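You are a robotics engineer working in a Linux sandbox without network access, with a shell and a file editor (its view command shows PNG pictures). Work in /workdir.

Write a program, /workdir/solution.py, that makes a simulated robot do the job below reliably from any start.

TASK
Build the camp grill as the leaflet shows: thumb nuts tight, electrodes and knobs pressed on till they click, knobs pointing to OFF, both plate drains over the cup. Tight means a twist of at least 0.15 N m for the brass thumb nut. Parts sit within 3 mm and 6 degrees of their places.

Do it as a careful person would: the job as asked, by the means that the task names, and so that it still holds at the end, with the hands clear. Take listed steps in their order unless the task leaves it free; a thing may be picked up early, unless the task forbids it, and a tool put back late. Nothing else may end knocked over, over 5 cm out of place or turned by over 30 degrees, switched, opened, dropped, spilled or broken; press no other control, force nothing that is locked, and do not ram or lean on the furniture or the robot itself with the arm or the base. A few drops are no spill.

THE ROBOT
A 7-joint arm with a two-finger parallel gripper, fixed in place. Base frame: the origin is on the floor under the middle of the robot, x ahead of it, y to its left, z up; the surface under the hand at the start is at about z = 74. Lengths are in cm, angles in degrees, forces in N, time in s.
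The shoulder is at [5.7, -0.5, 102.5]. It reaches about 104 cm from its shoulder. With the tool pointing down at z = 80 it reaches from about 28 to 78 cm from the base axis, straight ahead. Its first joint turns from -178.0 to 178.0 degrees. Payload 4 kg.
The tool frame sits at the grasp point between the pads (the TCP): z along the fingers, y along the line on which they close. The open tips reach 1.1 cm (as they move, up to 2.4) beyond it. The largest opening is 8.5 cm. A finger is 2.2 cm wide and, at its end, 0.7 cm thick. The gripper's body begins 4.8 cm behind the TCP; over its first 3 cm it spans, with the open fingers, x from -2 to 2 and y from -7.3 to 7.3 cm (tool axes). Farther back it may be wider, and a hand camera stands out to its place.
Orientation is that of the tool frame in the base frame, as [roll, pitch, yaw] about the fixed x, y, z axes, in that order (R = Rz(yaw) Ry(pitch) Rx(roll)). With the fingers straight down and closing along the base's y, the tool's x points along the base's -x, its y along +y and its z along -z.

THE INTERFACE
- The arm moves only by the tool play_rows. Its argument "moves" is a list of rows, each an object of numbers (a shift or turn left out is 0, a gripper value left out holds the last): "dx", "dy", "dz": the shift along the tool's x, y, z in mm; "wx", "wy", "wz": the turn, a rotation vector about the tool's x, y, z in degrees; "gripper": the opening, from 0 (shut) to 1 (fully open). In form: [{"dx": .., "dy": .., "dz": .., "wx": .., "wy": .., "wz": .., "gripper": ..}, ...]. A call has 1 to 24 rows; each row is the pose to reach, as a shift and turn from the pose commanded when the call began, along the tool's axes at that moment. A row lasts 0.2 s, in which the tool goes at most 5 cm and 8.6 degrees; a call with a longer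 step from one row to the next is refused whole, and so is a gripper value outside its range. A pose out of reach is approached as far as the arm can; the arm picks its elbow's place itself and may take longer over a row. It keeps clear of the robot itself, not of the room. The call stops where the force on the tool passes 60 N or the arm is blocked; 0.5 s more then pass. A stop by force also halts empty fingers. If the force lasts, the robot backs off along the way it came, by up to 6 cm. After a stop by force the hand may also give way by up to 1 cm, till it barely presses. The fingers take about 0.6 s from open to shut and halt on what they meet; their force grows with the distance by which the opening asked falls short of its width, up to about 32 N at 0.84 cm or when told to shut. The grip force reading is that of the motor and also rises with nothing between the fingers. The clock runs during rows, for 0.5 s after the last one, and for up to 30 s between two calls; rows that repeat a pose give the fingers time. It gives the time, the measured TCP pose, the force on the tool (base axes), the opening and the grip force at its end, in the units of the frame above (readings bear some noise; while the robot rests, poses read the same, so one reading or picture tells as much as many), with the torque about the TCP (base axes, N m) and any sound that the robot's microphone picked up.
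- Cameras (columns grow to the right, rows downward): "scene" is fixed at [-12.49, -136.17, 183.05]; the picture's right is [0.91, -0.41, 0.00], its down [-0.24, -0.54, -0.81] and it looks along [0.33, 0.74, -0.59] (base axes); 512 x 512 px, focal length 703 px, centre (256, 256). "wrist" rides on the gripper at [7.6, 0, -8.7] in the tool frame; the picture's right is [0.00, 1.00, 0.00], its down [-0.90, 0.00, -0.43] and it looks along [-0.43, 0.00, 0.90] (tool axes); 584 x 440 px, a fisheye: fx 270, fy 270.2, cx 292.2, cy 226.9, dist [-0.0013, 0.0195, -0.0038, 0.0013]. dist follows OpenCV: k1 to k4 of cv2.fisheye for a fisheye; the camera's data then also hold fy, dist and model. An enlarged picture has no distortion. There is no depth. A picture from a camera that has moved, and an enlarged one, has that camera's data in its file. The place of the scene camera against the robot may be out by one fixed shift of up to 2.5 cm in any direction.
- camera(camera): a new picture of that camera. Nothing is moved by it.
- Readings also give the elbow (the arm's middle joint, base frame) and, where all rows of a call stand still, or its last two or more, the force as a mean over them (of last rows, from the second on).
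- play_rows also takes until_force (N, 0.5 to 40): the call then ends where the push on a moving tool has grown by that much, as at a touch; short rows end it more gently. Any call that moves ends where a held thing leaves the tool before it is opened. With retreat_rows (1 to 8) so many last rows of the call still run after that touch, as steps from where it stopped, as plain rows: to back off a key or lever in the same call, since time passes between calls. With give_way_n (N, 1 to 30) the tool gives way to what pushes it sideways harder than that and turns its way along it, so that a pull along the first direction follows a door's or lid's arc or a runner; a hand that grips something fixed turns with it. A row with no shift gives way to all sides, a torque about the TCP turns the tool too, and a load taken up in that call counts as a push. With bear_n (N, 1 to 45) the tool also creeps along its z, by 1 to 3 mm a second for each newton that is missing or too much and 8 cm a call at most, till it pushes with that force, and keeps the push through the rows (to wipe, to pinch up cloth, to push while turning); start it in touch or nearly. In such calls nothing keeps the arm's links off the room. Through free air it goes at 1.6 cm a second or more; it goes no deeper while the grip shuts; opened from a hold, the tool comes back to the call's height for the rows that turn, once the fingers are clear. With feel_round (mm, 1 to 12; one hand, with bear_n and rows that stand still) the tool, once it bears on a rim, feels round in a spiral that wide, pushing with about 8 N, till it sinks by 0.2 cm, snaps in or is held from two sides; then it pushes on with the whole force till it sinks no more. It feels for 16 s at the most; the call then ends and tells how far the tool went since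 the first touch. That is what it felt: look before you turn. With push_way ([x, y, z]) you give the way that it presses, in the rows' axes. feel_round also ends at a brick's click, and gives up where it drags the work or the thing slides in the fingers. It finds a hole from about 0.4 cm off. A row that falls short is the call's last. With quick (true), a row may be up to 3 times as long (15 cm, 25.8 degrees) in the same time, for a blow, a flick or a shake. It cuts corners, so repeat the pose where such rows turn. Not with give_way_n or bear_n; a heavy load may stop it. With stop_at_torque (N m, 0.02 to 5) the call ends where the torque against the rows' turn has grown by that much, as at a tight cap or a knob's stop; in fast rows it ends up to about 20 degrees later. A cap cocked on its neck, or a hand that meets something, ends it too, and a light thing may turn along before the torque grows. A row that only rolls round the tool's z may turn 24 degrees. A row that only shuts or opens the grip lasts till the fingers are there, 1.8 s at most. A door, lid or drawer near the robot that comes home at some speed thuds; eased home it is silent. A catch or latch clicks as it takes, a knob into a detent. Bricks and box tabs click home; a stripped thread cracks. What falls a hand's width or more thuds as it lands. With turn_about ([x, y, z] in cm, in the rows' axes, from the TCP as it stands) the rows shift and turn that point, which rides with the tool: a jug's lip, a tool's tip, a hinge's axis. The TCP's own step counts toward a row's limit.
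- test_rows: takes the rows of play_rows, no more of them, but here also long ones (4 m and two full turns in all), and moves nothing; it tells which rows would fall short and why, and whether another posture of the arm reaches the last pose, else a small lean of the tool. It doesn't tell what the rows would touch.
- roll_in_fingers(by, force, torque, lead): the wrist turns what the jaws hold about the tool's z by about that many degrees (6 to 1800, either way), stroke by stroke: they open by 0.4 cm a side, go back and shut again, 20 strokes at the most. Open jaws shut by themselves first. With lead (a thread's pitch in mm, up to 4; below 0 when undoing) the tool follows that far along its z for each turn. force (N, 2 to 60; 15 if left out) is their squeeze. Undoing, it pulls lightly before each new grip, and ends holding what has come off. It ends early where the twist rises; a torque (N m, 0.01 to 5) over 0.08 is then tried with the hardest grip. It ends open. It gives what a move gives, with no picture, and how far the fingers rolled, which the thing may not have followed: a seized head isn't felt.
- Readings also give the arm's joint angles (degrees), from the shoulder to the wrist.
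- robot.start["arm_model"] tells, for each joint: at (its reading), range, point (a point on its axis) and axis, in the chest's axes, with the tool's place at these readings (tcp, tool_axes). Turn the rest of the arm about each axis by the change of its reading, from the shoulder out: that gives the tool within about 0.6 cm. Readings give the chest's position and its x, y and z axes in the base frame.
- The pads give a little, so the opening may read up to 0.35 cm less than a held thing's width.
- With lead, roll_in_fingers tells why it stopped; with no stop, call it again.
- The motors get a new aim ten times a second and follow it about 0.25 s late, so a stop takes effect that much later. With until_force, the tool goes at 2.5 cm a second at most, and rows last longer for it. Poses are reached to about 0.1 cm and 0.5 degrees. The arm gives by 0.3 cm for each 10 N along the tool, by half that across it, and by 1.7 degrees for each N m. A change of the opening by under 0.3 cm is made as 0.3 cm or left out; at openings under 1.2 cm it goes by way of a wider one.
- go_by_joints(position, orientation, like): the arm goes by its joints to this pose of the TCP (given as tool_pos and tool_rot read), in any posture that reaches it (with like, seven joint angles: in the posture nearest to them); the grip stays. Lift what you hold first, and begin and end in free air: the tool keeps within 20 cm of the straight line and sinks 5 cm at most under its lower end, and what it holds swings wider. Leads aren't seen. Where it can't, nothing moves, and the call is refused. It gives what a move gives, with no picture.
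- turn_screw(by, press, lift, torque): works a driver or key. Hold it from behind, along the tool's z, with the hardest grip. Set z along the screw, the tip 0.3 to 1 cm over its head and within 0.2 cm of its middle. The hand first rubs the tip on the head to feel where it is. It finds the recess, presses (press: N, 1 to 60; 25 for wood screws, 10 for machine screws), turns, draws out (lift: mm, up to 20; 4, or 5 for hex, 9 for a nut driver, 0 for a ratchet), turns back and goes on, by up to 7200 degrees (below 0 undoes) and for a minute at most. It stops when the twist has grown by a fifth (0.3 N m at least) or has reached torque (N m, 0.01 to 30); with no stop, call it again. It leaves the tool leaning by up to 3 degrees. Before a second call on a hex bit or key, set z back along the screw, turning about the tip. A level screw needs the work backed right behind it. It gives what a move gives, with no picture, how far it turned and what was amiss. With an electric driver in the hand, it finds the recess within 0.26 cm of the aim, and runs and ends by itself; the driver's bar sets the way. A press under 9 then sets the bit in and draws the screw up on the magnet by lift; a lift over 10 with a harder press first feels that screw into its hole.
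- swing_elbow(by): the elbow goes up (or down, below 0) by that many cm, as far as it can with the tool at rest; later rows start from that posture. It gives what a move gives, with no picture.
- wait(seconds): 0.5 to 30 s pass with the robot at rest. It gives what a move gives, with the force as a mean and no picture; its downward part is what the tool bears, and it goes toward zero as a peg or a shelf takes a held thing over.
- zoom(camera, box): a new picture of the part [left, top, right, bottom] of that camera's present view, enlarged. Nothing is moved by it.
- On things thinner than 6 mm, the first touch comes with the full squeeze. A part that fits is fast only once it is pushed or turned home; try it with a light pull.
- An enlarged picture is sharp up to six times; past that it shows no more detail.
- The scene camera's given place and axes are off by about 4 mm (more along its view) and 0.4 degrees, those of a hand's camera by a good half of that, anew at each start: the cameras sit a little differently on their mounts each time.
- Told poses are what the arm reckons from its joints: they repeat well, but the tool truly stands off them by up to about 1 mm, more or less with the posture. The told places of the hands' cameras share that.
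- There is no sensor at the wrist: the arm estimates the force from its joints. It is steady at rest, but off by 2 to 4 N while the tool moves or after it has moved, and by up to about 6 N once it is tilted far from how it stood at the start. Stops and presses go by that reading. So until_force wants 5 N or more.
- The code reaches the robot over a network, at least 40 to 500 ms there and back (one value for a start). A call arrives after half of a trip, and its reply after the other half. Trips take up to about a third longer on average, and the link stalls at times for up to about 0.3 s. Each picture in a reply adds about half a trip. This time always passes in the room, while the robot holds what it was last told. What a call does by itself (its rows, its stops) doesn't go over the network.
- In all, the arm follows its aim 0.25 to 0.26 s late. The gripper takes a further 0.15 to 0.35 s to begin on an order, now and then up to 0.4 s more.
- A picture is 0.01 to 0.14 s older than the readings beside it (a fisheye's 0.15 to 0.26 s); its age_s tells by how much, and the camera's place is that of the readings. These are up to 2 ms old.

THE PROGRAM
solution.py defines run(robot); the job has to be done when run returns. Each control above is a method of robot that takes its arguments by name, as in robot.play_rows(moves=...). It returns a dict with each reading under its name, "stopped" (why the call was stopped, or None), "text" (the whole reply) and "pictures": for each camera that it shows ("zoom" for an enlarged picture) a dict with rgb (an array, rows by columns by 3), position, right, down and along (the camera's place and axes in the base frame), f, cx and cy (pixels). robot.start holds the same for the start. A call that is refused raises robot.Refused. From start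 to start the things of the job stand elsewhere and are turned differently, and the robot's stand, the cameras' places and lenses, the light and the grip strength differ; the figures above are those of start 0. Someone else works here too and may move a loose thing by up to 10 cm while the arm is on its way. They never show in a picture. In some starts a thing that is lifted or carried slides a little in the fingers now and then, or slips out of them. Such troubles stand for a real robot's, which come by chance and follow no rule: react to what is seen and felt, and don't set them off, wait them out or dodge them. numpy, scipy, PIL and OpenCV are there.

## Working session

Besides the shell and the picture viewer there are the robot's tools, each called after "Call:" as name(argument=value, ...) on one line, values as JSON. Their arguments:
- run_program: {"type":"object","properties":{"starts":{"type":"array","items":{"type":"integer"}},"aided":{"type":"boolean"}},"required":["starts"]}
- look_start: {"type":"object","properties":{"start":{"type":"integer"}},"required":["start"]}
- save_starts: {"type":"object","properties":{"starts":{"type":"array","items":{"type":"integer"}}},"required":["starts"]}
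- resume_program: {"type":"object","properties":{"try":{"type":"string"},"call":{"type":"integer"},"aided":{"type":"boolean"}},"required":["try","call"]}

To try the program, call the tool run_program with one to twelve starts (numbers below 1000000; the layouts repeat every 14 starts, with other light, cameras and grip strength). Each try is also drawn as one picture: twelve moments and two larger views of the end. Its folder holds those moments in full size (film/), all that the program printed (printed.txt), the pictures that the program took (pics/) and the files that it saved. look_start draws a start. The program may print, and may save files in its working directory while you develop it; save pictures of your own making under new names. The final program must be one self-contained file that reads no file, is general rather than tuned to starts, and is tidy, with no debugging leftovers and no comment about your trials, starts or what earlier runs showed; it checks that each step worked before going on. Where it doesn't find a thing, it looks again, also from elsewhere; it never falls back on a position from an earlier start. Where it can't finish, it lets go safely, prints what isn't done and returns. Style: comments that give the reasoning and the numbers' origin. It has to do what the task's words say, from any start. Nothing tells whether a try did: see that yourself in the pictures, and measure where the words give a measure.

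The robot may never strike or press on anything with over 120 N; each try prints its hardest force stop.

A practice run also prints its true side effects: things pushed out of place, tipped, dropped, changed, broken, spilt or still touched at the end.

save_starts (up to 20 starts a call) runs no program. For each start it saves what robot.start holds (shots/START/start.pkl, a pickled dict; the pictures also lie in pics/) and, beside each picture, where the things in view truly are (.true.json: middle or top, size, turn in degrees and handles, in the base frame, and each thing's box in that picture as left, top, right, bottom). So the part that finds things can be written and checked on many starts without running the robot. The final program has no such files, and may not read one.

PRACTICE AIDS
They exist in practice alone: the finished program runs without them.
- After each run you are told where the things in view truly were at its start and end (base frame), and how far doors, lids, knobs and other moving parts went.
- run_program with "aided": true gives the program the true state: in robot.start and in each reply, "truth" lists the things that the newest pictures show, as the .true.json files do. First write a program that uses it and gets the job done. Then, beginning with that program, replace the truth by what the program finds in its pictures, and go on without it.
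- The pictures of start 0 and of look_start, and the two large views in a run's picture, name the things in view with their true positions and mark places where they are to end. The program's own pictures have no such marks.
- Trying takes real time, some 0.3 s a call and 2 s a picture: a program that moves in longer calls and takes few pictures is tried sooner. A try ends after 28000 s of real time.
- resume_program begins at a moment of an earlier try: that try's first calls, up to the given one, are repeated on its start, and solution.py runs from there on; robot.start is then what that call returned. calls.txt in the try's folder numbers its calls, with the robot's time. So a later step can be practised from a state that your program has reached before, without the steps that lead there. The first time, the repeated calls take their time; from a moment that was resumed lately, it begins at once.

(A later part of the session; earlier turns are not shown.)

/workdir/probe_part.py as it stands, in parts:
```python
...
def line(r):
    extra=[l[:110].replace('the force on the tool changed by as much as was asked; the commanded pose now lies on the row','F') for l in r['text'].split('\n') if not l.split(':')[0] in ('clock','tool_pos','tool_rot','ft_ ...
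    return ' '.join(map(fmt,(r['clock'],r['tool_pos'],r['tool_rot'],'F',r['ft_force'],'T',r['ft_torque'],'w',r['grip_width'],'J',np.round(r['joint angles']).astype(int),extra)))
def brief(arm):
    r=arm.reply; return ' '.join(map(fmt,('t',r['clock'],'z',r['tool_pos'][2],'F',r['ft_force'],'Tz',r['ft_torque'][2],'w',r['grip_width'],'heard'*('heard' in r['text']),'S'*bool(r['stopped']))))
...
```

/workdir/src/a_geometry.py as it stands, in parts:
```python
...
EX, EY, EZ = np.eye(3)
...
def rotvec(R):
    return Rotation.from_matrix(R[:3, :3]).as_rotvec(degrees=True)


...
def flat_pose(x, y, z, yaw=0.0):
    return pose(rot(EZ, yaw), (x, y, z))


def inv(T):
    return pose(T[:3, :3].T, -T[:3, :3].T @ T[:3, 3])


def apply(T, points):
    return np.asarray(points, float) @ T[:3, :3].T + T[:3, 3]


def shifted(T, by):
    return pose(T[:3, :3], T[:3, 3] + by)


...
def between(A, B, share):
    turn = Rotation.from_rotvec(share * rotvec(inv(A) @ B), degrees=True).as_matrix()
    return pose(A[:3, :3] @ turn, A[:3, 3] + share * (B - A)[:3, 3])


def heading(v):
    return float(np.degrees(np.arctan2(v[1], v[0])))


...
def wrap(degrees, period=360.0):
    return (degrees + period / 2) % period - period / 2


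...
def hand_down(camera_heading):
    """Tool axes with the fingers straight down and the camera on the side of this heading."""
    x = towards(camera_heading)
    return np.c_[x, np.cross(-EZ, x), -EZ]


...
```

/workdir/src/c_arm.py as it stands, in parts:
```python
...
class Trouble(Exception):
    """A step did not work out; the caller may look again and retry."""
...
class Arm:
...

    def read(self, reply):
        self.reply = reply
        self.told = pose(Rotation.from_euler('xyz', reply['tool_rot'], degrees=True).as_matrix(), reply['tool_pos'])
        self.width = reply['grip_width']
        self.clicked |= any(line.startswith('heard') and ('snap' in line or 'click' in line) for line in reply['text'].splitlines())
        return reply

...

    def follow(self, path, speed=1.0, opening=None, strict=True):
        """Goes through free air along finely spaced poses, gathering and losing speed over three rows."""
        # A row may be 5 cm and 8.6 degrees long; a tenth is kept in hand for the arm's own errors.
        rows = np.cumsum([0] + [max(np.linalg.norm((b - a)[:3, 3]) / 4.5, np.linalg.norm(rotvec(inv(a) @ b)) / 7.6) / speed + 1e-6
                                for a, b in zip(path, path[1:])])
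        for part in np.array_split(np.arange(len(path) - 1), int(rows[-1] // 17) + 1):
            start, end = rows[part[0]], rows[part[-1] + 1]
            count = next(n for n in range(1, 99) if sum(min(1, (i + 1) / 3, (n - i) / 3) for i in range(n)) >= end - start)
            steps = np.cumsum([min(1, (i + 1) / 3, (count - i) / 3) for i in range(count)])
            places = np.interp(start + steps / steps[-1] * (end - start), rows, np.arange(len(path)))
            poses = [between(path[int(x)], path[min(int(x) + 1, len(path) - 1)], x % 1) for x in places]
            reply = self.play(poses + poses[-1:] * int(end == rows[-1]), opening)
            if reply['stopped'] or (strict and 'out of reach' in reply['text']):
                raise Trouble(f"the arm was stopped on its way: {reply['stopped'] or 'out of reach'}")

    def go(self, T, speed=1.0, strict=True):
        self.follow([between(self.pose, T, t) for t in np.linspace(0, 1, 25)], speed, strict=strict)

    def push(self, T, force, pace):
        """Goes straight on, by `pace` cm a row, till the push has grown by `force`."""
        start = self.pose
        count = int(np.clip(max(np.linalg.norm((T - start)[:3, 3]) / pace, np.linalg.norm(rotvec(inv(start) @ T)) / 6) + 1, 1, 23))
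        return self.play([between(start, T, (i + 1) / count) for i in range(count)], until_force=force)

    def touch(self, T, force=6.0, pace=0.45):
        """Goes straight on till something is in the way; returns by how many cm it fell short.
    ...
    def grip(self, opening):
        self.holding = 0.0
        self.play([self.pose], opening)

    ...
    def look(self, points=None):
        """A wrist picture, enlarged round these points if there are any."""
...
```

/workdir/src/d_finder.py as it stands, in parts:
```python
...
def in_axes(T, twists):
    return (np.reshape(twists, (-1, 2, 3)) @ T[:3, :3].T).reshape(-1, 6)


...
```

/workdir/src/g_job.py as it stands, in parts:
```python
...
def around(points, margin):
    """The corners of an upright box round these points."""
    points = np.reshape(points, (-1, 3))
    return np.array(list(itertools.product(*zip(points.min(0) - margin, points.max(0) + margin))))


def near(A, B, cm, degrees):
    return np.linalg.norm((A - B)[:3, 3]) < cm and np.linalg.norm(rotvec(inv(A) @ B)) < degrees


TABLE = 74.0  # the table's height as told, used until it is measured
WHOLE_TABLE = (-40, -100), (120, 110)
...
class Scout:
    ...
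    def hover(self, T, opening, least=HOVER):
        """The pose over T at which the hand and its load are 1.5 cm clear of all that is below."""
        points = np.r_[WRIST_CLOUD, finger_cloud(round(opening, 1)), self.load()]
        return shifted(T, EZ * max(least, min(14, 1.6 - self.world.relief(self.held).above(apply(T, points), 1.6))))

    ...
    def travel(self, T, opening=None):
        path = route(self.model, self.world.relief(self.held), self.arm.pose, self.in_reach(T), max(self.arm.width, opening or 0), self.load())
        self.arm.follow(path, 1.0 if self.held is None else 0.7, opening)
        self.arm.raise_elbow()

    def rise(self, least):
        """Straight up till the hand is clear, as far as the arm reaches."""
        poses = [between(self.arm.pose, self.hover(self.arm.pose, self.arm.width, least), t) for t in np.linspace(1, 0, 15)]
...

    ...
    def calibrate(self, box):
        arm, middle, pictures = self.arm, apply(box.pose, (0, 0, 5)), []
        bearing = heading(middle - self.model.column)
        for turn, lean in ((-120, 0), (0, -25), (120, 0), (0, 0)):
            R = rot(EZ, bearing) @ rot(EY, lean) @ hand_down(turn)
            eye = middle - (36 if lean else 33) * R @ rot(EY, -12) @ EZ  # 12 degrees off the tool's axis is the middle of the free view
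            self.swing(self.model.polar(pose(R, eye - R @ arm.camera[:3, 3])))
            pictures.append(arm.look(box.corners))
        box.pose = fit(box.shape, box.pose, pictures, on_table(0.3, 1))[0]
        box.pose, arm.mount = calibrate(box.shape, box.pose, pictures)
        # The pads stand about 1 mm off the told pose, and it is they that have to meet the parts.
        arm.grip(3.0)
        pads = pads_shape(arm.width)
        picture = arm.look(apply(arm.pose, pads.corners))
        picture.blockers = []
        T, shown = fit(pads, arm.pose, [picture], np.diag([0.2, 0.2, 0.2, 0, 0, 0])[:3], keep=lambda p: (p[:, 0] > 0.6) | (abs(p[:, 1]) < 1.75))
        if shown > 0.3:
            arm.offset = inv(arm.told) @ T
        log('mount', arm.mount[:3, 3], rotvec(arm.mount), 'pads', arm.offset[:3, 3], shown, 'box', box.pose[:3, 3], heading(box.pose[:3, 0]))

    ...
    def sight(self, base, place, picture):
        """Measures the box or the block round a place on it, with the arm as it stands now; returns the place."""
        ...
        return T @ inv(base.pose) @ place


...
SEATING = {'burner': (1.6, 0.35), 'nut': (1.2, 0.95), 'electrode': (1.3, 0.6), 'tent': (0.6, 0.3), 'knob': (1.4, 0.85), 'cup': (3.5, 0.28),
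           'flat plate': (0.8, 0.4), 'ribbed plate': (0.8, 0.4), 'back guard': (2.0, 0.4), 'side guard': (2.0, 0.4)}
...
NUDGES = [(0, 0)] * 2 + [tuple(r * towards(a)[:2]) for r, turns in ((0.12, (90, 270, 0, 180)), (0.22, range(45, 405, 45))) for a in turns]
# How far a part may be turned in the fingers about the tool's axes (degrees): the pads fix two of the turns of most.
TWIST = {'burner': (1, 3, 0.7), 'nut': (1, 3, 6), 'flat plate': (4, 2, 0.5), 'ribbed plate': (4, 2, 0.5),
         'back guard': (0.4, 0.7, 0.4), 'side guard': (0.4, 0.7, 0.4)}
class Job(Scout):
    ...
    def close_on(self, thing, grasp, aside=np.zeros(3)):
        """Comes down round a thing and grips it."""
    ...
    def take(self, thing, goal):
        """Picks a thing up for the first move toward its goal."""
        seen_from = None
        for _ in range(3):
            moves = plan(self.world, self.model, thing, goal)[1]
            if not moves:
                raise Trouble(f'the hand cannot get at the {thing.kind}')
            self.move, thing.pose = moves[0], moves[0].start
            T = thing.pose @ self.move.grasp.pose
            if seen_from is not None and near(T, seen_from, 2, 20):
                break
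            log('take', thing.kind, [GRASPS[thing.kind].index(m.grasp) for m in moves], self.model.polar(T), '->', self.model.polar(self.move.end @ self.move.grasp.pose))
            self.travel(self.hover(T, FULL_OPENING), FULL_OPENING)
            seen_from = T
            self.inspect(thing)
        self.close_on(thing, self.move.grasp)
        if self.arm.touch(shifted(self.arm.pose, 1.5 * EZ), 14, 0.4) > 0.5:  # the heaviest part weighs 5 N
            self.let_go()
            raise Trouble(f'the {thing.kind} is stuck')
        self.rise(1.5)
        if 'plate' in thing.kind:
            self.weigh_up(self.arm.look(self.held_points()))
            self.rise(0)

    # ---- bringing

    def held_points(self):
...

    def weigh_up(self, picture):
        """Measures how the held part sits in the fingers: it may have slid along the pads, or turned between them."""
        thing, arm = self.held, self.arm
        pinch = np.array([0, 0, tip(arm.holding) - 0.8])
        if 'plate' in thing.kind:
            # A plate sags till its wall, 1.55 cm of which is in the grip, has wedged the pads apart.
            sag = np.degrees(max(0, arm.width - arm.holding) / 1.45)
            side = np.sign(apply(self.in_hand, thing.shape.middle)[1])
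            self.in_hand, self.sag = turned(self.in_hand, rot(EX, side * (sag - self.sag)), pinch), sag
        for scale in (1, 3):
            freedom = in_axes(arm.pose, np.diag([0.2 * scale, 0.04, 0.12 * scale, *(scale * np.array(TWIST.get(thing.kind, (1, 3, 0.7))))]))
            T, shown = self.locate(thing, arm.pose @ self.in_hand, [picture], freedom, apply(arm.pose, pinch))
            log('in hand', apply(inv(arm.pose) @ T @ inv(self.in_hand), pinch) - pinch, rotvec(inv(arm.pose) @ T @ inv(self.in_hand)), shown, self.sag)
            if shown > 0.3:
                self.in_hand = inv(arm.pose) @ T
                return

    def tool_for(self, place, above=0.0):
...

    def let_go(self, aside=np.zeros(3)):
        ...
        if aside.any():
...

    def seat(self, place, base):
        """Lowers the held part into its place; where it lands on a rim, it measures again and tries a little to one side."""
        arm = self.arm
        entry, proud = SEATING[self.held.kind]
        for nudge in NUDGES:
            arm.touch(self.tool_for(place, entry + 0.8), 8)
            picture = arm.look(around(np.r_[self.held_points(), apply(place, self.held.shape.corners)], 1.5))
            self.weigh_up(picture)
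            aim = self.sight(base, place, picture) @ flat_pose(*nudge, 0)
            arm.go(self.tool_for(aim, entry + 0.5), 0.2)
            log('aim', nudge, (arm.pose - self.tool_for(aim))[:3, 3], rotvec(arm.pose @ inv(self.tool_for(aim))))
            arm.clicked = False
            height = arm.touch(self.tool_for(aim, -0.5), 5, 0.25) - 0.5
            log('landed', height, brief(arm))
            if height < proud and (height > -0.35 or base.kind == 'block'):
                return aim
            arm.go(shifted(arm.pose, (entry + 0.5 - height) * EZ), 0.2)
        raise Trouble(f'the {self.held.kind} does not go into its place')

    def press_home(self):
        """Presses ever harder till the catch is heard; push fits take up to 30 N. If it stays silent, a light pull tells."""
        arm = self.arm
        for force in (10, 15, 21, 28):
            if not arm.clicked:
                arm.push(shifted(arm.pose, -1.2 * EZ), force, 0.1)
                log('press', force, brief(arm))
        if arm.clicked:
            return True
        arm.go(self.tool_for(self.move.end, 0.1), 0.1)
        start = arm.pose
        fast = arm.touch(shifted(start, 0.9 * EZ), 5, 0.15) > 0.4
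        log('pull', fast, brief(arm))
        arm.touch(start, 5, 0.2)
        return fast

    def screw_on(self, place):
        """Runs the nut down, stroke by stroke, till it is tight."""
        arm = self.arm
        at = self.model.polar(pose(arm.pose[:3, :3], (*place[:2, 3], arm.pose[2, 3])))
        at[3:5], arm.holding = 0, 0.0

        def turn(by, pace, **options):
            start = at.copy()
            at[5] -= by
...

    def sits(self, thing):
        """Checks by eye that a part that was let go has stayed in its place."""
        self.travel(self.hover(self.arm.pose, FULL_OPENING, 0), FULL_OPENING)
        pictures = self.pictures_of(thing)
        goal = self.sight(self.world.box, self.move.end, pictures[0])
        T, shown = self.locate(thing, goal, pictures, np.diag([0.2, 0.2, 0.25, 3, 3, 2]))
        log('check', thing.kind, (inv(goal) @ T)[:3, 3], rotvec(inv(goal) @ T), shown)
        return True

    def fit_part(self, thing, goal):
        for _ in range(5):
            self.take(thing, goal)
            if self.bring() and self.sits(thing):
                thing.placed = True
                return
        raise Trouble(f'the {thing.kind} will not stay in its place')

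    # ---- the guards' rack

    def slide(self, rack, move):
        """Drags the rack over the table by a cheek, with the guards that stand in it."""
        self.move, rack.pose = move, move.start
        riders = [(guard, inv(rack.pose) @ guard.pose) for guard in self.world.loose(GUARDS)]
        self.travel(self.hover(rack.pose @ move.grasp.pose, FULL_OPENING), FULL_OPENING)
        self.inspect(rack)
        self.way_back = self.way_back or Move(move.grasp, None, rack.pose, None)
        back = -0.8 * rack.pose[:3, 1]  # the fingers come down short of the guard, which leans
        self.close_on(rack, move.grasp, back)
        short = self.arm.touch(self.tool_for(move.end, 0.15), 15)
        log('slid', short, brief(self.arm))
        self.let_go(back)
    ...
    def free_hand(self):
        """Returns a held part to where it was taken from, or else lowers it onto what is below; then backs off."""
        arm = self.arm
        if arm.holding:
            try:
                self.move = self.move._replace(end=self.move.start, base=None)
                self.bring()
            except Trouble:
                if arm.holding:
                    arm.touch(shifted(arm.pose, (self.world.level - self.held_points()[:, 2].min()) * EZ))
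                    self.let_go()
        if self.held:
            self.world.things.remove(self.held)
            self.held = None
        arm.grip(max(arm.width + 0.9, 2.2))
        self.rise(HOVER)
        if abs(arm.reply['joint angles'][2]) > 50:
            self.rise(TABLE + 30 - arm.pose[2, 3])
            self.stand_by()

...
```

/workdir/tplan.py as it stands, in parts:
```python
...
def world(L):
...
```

```bash
cd /workdir; python3 - <<'EOF'
p='src/a_geometry.py'; s=open(p).read()
s=s.replace('''def heading(v):''','''def near(A, B, cm, degrees):
    return np.linalg.norm((A - B)[:3, 3]) < cm and np.linalg.norm(rotvec(inv(A) @ B)) < degrees


def heading(v):''')
open(p,'w').write(s)

p='src/c_arm.py'; s=open(p).read()
a=s.index("    def read(self, reply):"); b=s.index("    def follow(")
s=s[:a]+'''    def read(self, reply, asked=None):
        self.reply = reply
        self.told = pose(Rotation.from_euler('xyz', reply['tool_rot'], degrees=True).as_matrix(), reply['tool_pos'])
        self.width = reply['grip_width']
        self.clicked |= any(line.startswith('heard') and ('snap' in line or 'click' in line) for line in reply['text'].splitlines())
        # Rows count from the pose last commanded. The joints stick and slip by some 0.4 mm about it, anew in each move,
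        # so only a share of what the reading differs from the pose asked is taken for a lasting error.
        reached = asked is not None and not reply['stopped'] and near(asked, self.pose, 0.2, 1)
        self.aim = between(asked, self.pose, 0.4) if reached else self.pose
        return reply

    @property
    def pose(self):
        return self.told @ self.offset

    def play(self, poses, opening=None, **options):
        moves = []
        for T in poses:
            step = self.offset @ inv(self.aim) @ T @ inv(self.offset)
            moves.append(dict(zip(('dx', 'dy', 'dz', 'wx', 'wy', 'wz'), np.r_[10 * step[:3, 3], rotvec(step)].round(4).tolist())))
            if opening is not None:
                moves[-1]['gripper'] = float(np.clip(opening / FULL_OPENING, 0, 1))
        reply = self.read(self.robot.play_rows(moves=moves, **options), poses[-1])
        if self.holding and ('left the tool' in reply['text'] or self.width < 0.4 * self.holding):
            self.holding = 0.0
            raise Trouble('it slipped out of the fingers')
        return reply

'''+s[b:]
s=s.replace("self.follow([between(self.pose, T, t) for t","self.follow([between(self.aim, T, t) for t")
s=s.replace('''        start = self.pose
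        count = int''','''        start = self.aim
        count = int''')
s=s.replace("self.play([self.pose], opening)","self.play([self.aim], opening)")
open(p,'w').write(s)

p='src/g_job.py'; s=open(p).read()
a=s.index("def near(A, B"); b=s.index("TABLE = 74.0")
s=s[:a]+s[b:]
s=s.replace('''            arm.offset = inv(arm.told) @ T
''','''            arm.offset, arm.aim = inv(arm.told) @ T, T
''')
# take / lift
s=s.replace('''        self.close_on(thing, self.move.grasp)
        if self.arm.touch(shifted(self.arm.pose, 1.5 * EZ), 14, 0.4) > 0.5:  # the heaviest part weighs 5 N
            self.let_go()
            raise Trouble(f'the {thing.kind} is stuck')
        self.rise(1.5)
        if 'plate' in thing.kind:
''','''        self.close_on(thing, self.move.grasp)

    def lift(self):
        thing = self.held
        if self.arm.touch(shifted(self.arm.aim, 1.5 * EZ), 14 if 'plate' in thing.kind else 8, 0.4) > 0.6:  # a plate weighs 5 N
            self.let_go()
            raise Trouble(f'the {thing.kind} is stuck')
        self.rise(1.5)
        if 'plate' in thing.kind:
''')
s=s.replace('''    def weigh_up(self, picture):''','''    def weigh_up(self, picture, deeper=0.015):''')
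s=s.replace('''        for scale in (1, 3):
            freedom = in_axes(arm.pose, np.diag([0.2 * scale, 0.04, 0.12 * scale, *(scale * np.array(TWIST.get(thing.kind, (1, 3, 0.7))))]))
''','''        # One picture tells depth only by size, to about 1 mm; the height at which the part was taken is better known.
        twist = np.array(TWIST.get(thing.kind, (1, 3, 0.7)))
        for spread in ([0.2, 0.04, deeper + 0.1 * abs(self.move.grasp.pose[0, 2]), *twist], [0.6, 0.04, 0.4, *3 * twist]):
            freedom = in_axes(arm.pose, np.diag(spread))
''')
a=s.index("    def seat(self"); b=s.index("    def press_home(")
s=s[:a]+'''    def seat(self, place, base):
        """Lowers the held part into its place; where it lands on a rim, it measures again and tries a little to one side."""
        arm, kind = self.arm, self.held.kind
        entry, proud = SEATING[kind]
        for attempt, nudge in enumerate(NUDGES):
            arm.touch(self.tool_for(place, entry + 0.8), 8)
            picture = arm.look(around(np.r_[self.held_points(), apply(place, self.held.shape.corners)], 1.5))
            self.weigh_up(picture, 0.1 if attempt else 0.015)
            aim = self.sight(base, place, picture) @ flat_pose(*nudge, 0)
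            arm.go(self.tool_for(aim, entry + 0.5), 0.2)
            log('aim', nudge, (arm.pose - self.tool_for(aim))[:3, 3], rotvec(arm.pose @ inv(self.tool_for(aim))))
            arm.clicked = False
            height = arm.touch(self.tool_for(aim, -0.5), 5, 0.25) - 0.5
            log('landed', height, (arm.pose - self.tool_for(aim))[:2, 3], brief(arm))
            # A small part is held right over its hole, so it stands the push with which the hand feels round for that.
            if kind in PEGS and proud < height < entry + 0.35:
                arm.play([arm.aim] * 2, bear_n=9, feel_round=3, push_way=(-arm.aim[2, :3]).tolist())
                log('felt', (arm.pose - self.tool_for(aim))[:3, 3], brief(arm), arm.reply['text'].splitlines()[-1])
                height = (arm.pose - self.tool_for(aim))[2, 3]
                aim = shifted(aim, (arm.pose - self.tool_for(aim))[:3, 3] * (1, 1, 0))
            if height < proud and (height > -0.35 or base.kind == 'block'):
                return aim
            arm.go(shifted(arm.aim, (entry + 0.5 - height) * EZ), 0.2)
        raise Trouble(f'the {kind} does not go into its place')

'''+s[b:]
s=s.replace('''# How far a part may be turned in the fingers''','''PEGS = ('nut', 'electrode', 'knob')
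# How far a part may be turned in the fingers''')
s=s.replace("arm.push(shifted(arm.pose, -1.2 * EZ), force, 0.1)","arm.push(shifted(arm.aim, -1.2 * EZ), force, 0.1)")
a=s.index("    def screw_on("); b=s.index("    def sits(")
s=s[:a]+'''    def screw_on(self):
        """Runs the nut down in half turns till it is tight."""
        arm, nut = self.arm, self.held
        nut.pose, self.held = arm.pose @ self.in_hand, None
        centred = pose(hand_down(heading(arm.pose[:3, 0])), nut.pose[:3, 3] + (tip(2.1) + 0.9) * EZ)
        rolled = total = 0.0

        def roll(by, lead=0.0, **options):
            # Faster than 11 degrees a row, the last joint lags and the elbow swings out to make up for it.
            nonlocal rolled
            turns = np.linspace(0, by, int(abs(by) / 11) + 2)[1:]
            rows = [arm.aim @ flat_pose(0, 0, lead * turn / 360, turn) for turn in turns]
            goal = centred @ flat_pose(0, 0, PITCH * total / 360, rolled + by)
            stopped = arm.play(rows + [goal] * 2 * (lead == 0), **options)['stopped']
            done = by + wrap(heading((inv(goal) @ arm.pose)[:3, 0]))
            rolled += done
            return done, stopped

        def resists():
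            # The twist reading is too rough for 0.15 N m. But the lobes wedge the pads apart only from 0.25 N m on,
            # even in a weak grip, and that shows plainly in the opening.
            widths = [arm.width]
            while len(widths) < 4 or (len(widths) < 9 and np.ptp(widths[-4:]) > 0.04):
                roll(8, PITCH)
                widths.append(arm.width)
                log('probe', brief(arm))
                if widths[-1] > min(widths) + 0.1:
                    return True
            return False

        while total < 3600:  # the thread has six turns
            arm.grip(3.2)
            roll(-60 * round((rolled + 75) / 60))  # back by whole lobes
            arm.grip(0)
            before = rolled
            stopped = roll(180, PITCH, stop_at_torque=0.25)[1]
            log('stroke', total + rolled - before, brief(arm), arm.reply['joint angles'][2], (arm.pose - centred)[:3, 3])
            if (stopped or total > 1700) and resists():
                log('tight', total + rolled - before)
                arm.grip(3.2)
                self.rise(4)
                return True
            total += rolled - before
        raise Trouble('the nut does not get tight')

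    def bring(self):
        """Carries the held part to the end of its move and sets it down there, still holding it."""
        arm, (_, _, place, base) = self.arm, self.move
        self.travel(self.hover(self.tool_for(place), arm.width, 4))
        if base is None:
            arm.touch(self.tool_for(place, 1.2))
            self.weigh_up(arm.look(around(self.held_points(), 0.8)))
            arm.go(self.tool_for(place, 1.0), 0.2)
            arm.touch(self.tool_for(place, -0.15), 5, 0.25)
        else:
            self.move = self.move._replace(end=self.seat(place, base))

'''+s[b:]
a=s.index("    def fit_part("); b=s.index("    # ---- the guards' rack")
s=s[:a]+'''    def fit_part(self, thing, goal):
        """Brings a part into the grill, in as many moves as that takes, and fastens it."""
        for _ in range(5):
            self.take(thing, goal)
            # A nut that is on its stud already may have caught the thread.
            if thing.kind != 'nut' or np.linalg.norm((thing.pose - goal)[:3, 3]) > 1.2:
                self.lift()
                self.bring()
            place, base = self.move[2:]
            if base is self.world.box and thing.kind == 'nut':
                done = self.screw_on()
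            else:
                done = base is self.world.box and (thing.kind not in PEGS or self.press_home())
                self.let_go()
            thing.pose = shifted(place, (base.pose[2, 3] + BLOCK_TOP - place[2, 3]) * EZ) if base and base.kind == 'block' else place
            if done and (thing.kind in PEGS or self.sits(thing)):
                thing.placed = True
                return
        raise Trouble(f'the {thing.kind} will not stay in its place')

'''+s[b:]
s=s.replace('''                self.move = self.move._replace(end=self.move.start, base=None)
                self.bring()
''','''                self.move = self.move._replace(end=self.move.start, base=None)
                self.lift()
                self.bring()
''')
s=s.replace('''                    arm.touch(shifted(arm.pose, (self.world.level - self.held_points()[:, 2].min()) * EZ))
                    self.let_go()
''','''                    arm.touch(shifted(arm.pose, (self.world.level - self.held_points()[:, 2].min()) * EZ))
        if arm.holding:
            self.let_go()
''')
s=s.replace("PEGS = ('nut', 'electrode', 'knob')\n","PEGS = ('nut', 'electrode', 'knob')\nPITCH = 0.08  # of the studs' M5 thread\n")
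open(p,'w').write(s)
EOF
grep -n "grasp.pose\[0, 2\]" src/g_job.py; python3 - <<'EOF'
import sys; sys.path.insert(0,'/workdir')
from dev import *
print(GRASPS['nut'][0].pose, tip(2.1), tip(2.15))
for g in GRASPS['electrode'][:4]: print(g.pose[:3,2])
EOF
```

```text
291:        for spread in ([0.2, 0.04, deeper + 0.1 * abs(self.move.grasp.pose[0, 2]), *twist], [0.6, 0.04, 0.4, *3 * twist]):
[[ 1.     0.     0.     0.   ]
 [ 0.    -1.     0.     0.   ]
 [ 0.     0.    -1.     3.386]
 [ 0.     0.     0.     1.   ]] 2.438383197502606 2.436198608622156
[-0.     0.766 -0.643]
[-0.     0.819 -0.574]
[ 0.     0.643 -0.766]
[ 0.     0.545 -0.839]
```

```bash
cd /workdir && ls && wc -l src/*
```

```text
W0.pkl
W1.pkl
W10.pkl
W11.pkl
W12.pkl
W13.pkl
W2.pkl
W3.pkl
W4.pkl
W5.pkl
W6.pkl
W7.pkl
W8.pkl
W9.pkl
__pycache__
base.py
box_fit.pkl
build.py
cal14.pkl
dev.py
harness.py
mbox.py
mont.py
mparts.py
o1.txt
o2.txt
old_kin.py
pics
probe1.py
probe2.py
probe3.py
probe4.py
probe5.py
probe6.py
probe_part.py
runs
shots
solution.py
src
start0
t.py
t2.py
tfake.py
tfind.py
tmap.py
tplan.py
tri.py
view.py
world0.pkl
world1.pkl
world10.pkl
world11.pkl
world12.pkl
world13.pkl
world2.pkl
world3.pkl
world4.pkl
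world5.pkl
world6.pkl
world7.pkl
world8.pkl
world9.pkl
  402 src/a_geometry.py
  148 src/b_shapes.py
  166 src/c_arm.py
  293 src/d_finder.py
  139 src/e_world.py
  160 src/f_plans.py
  514 src/g_job.py
   17 src/z_run.py
 1839 total
```

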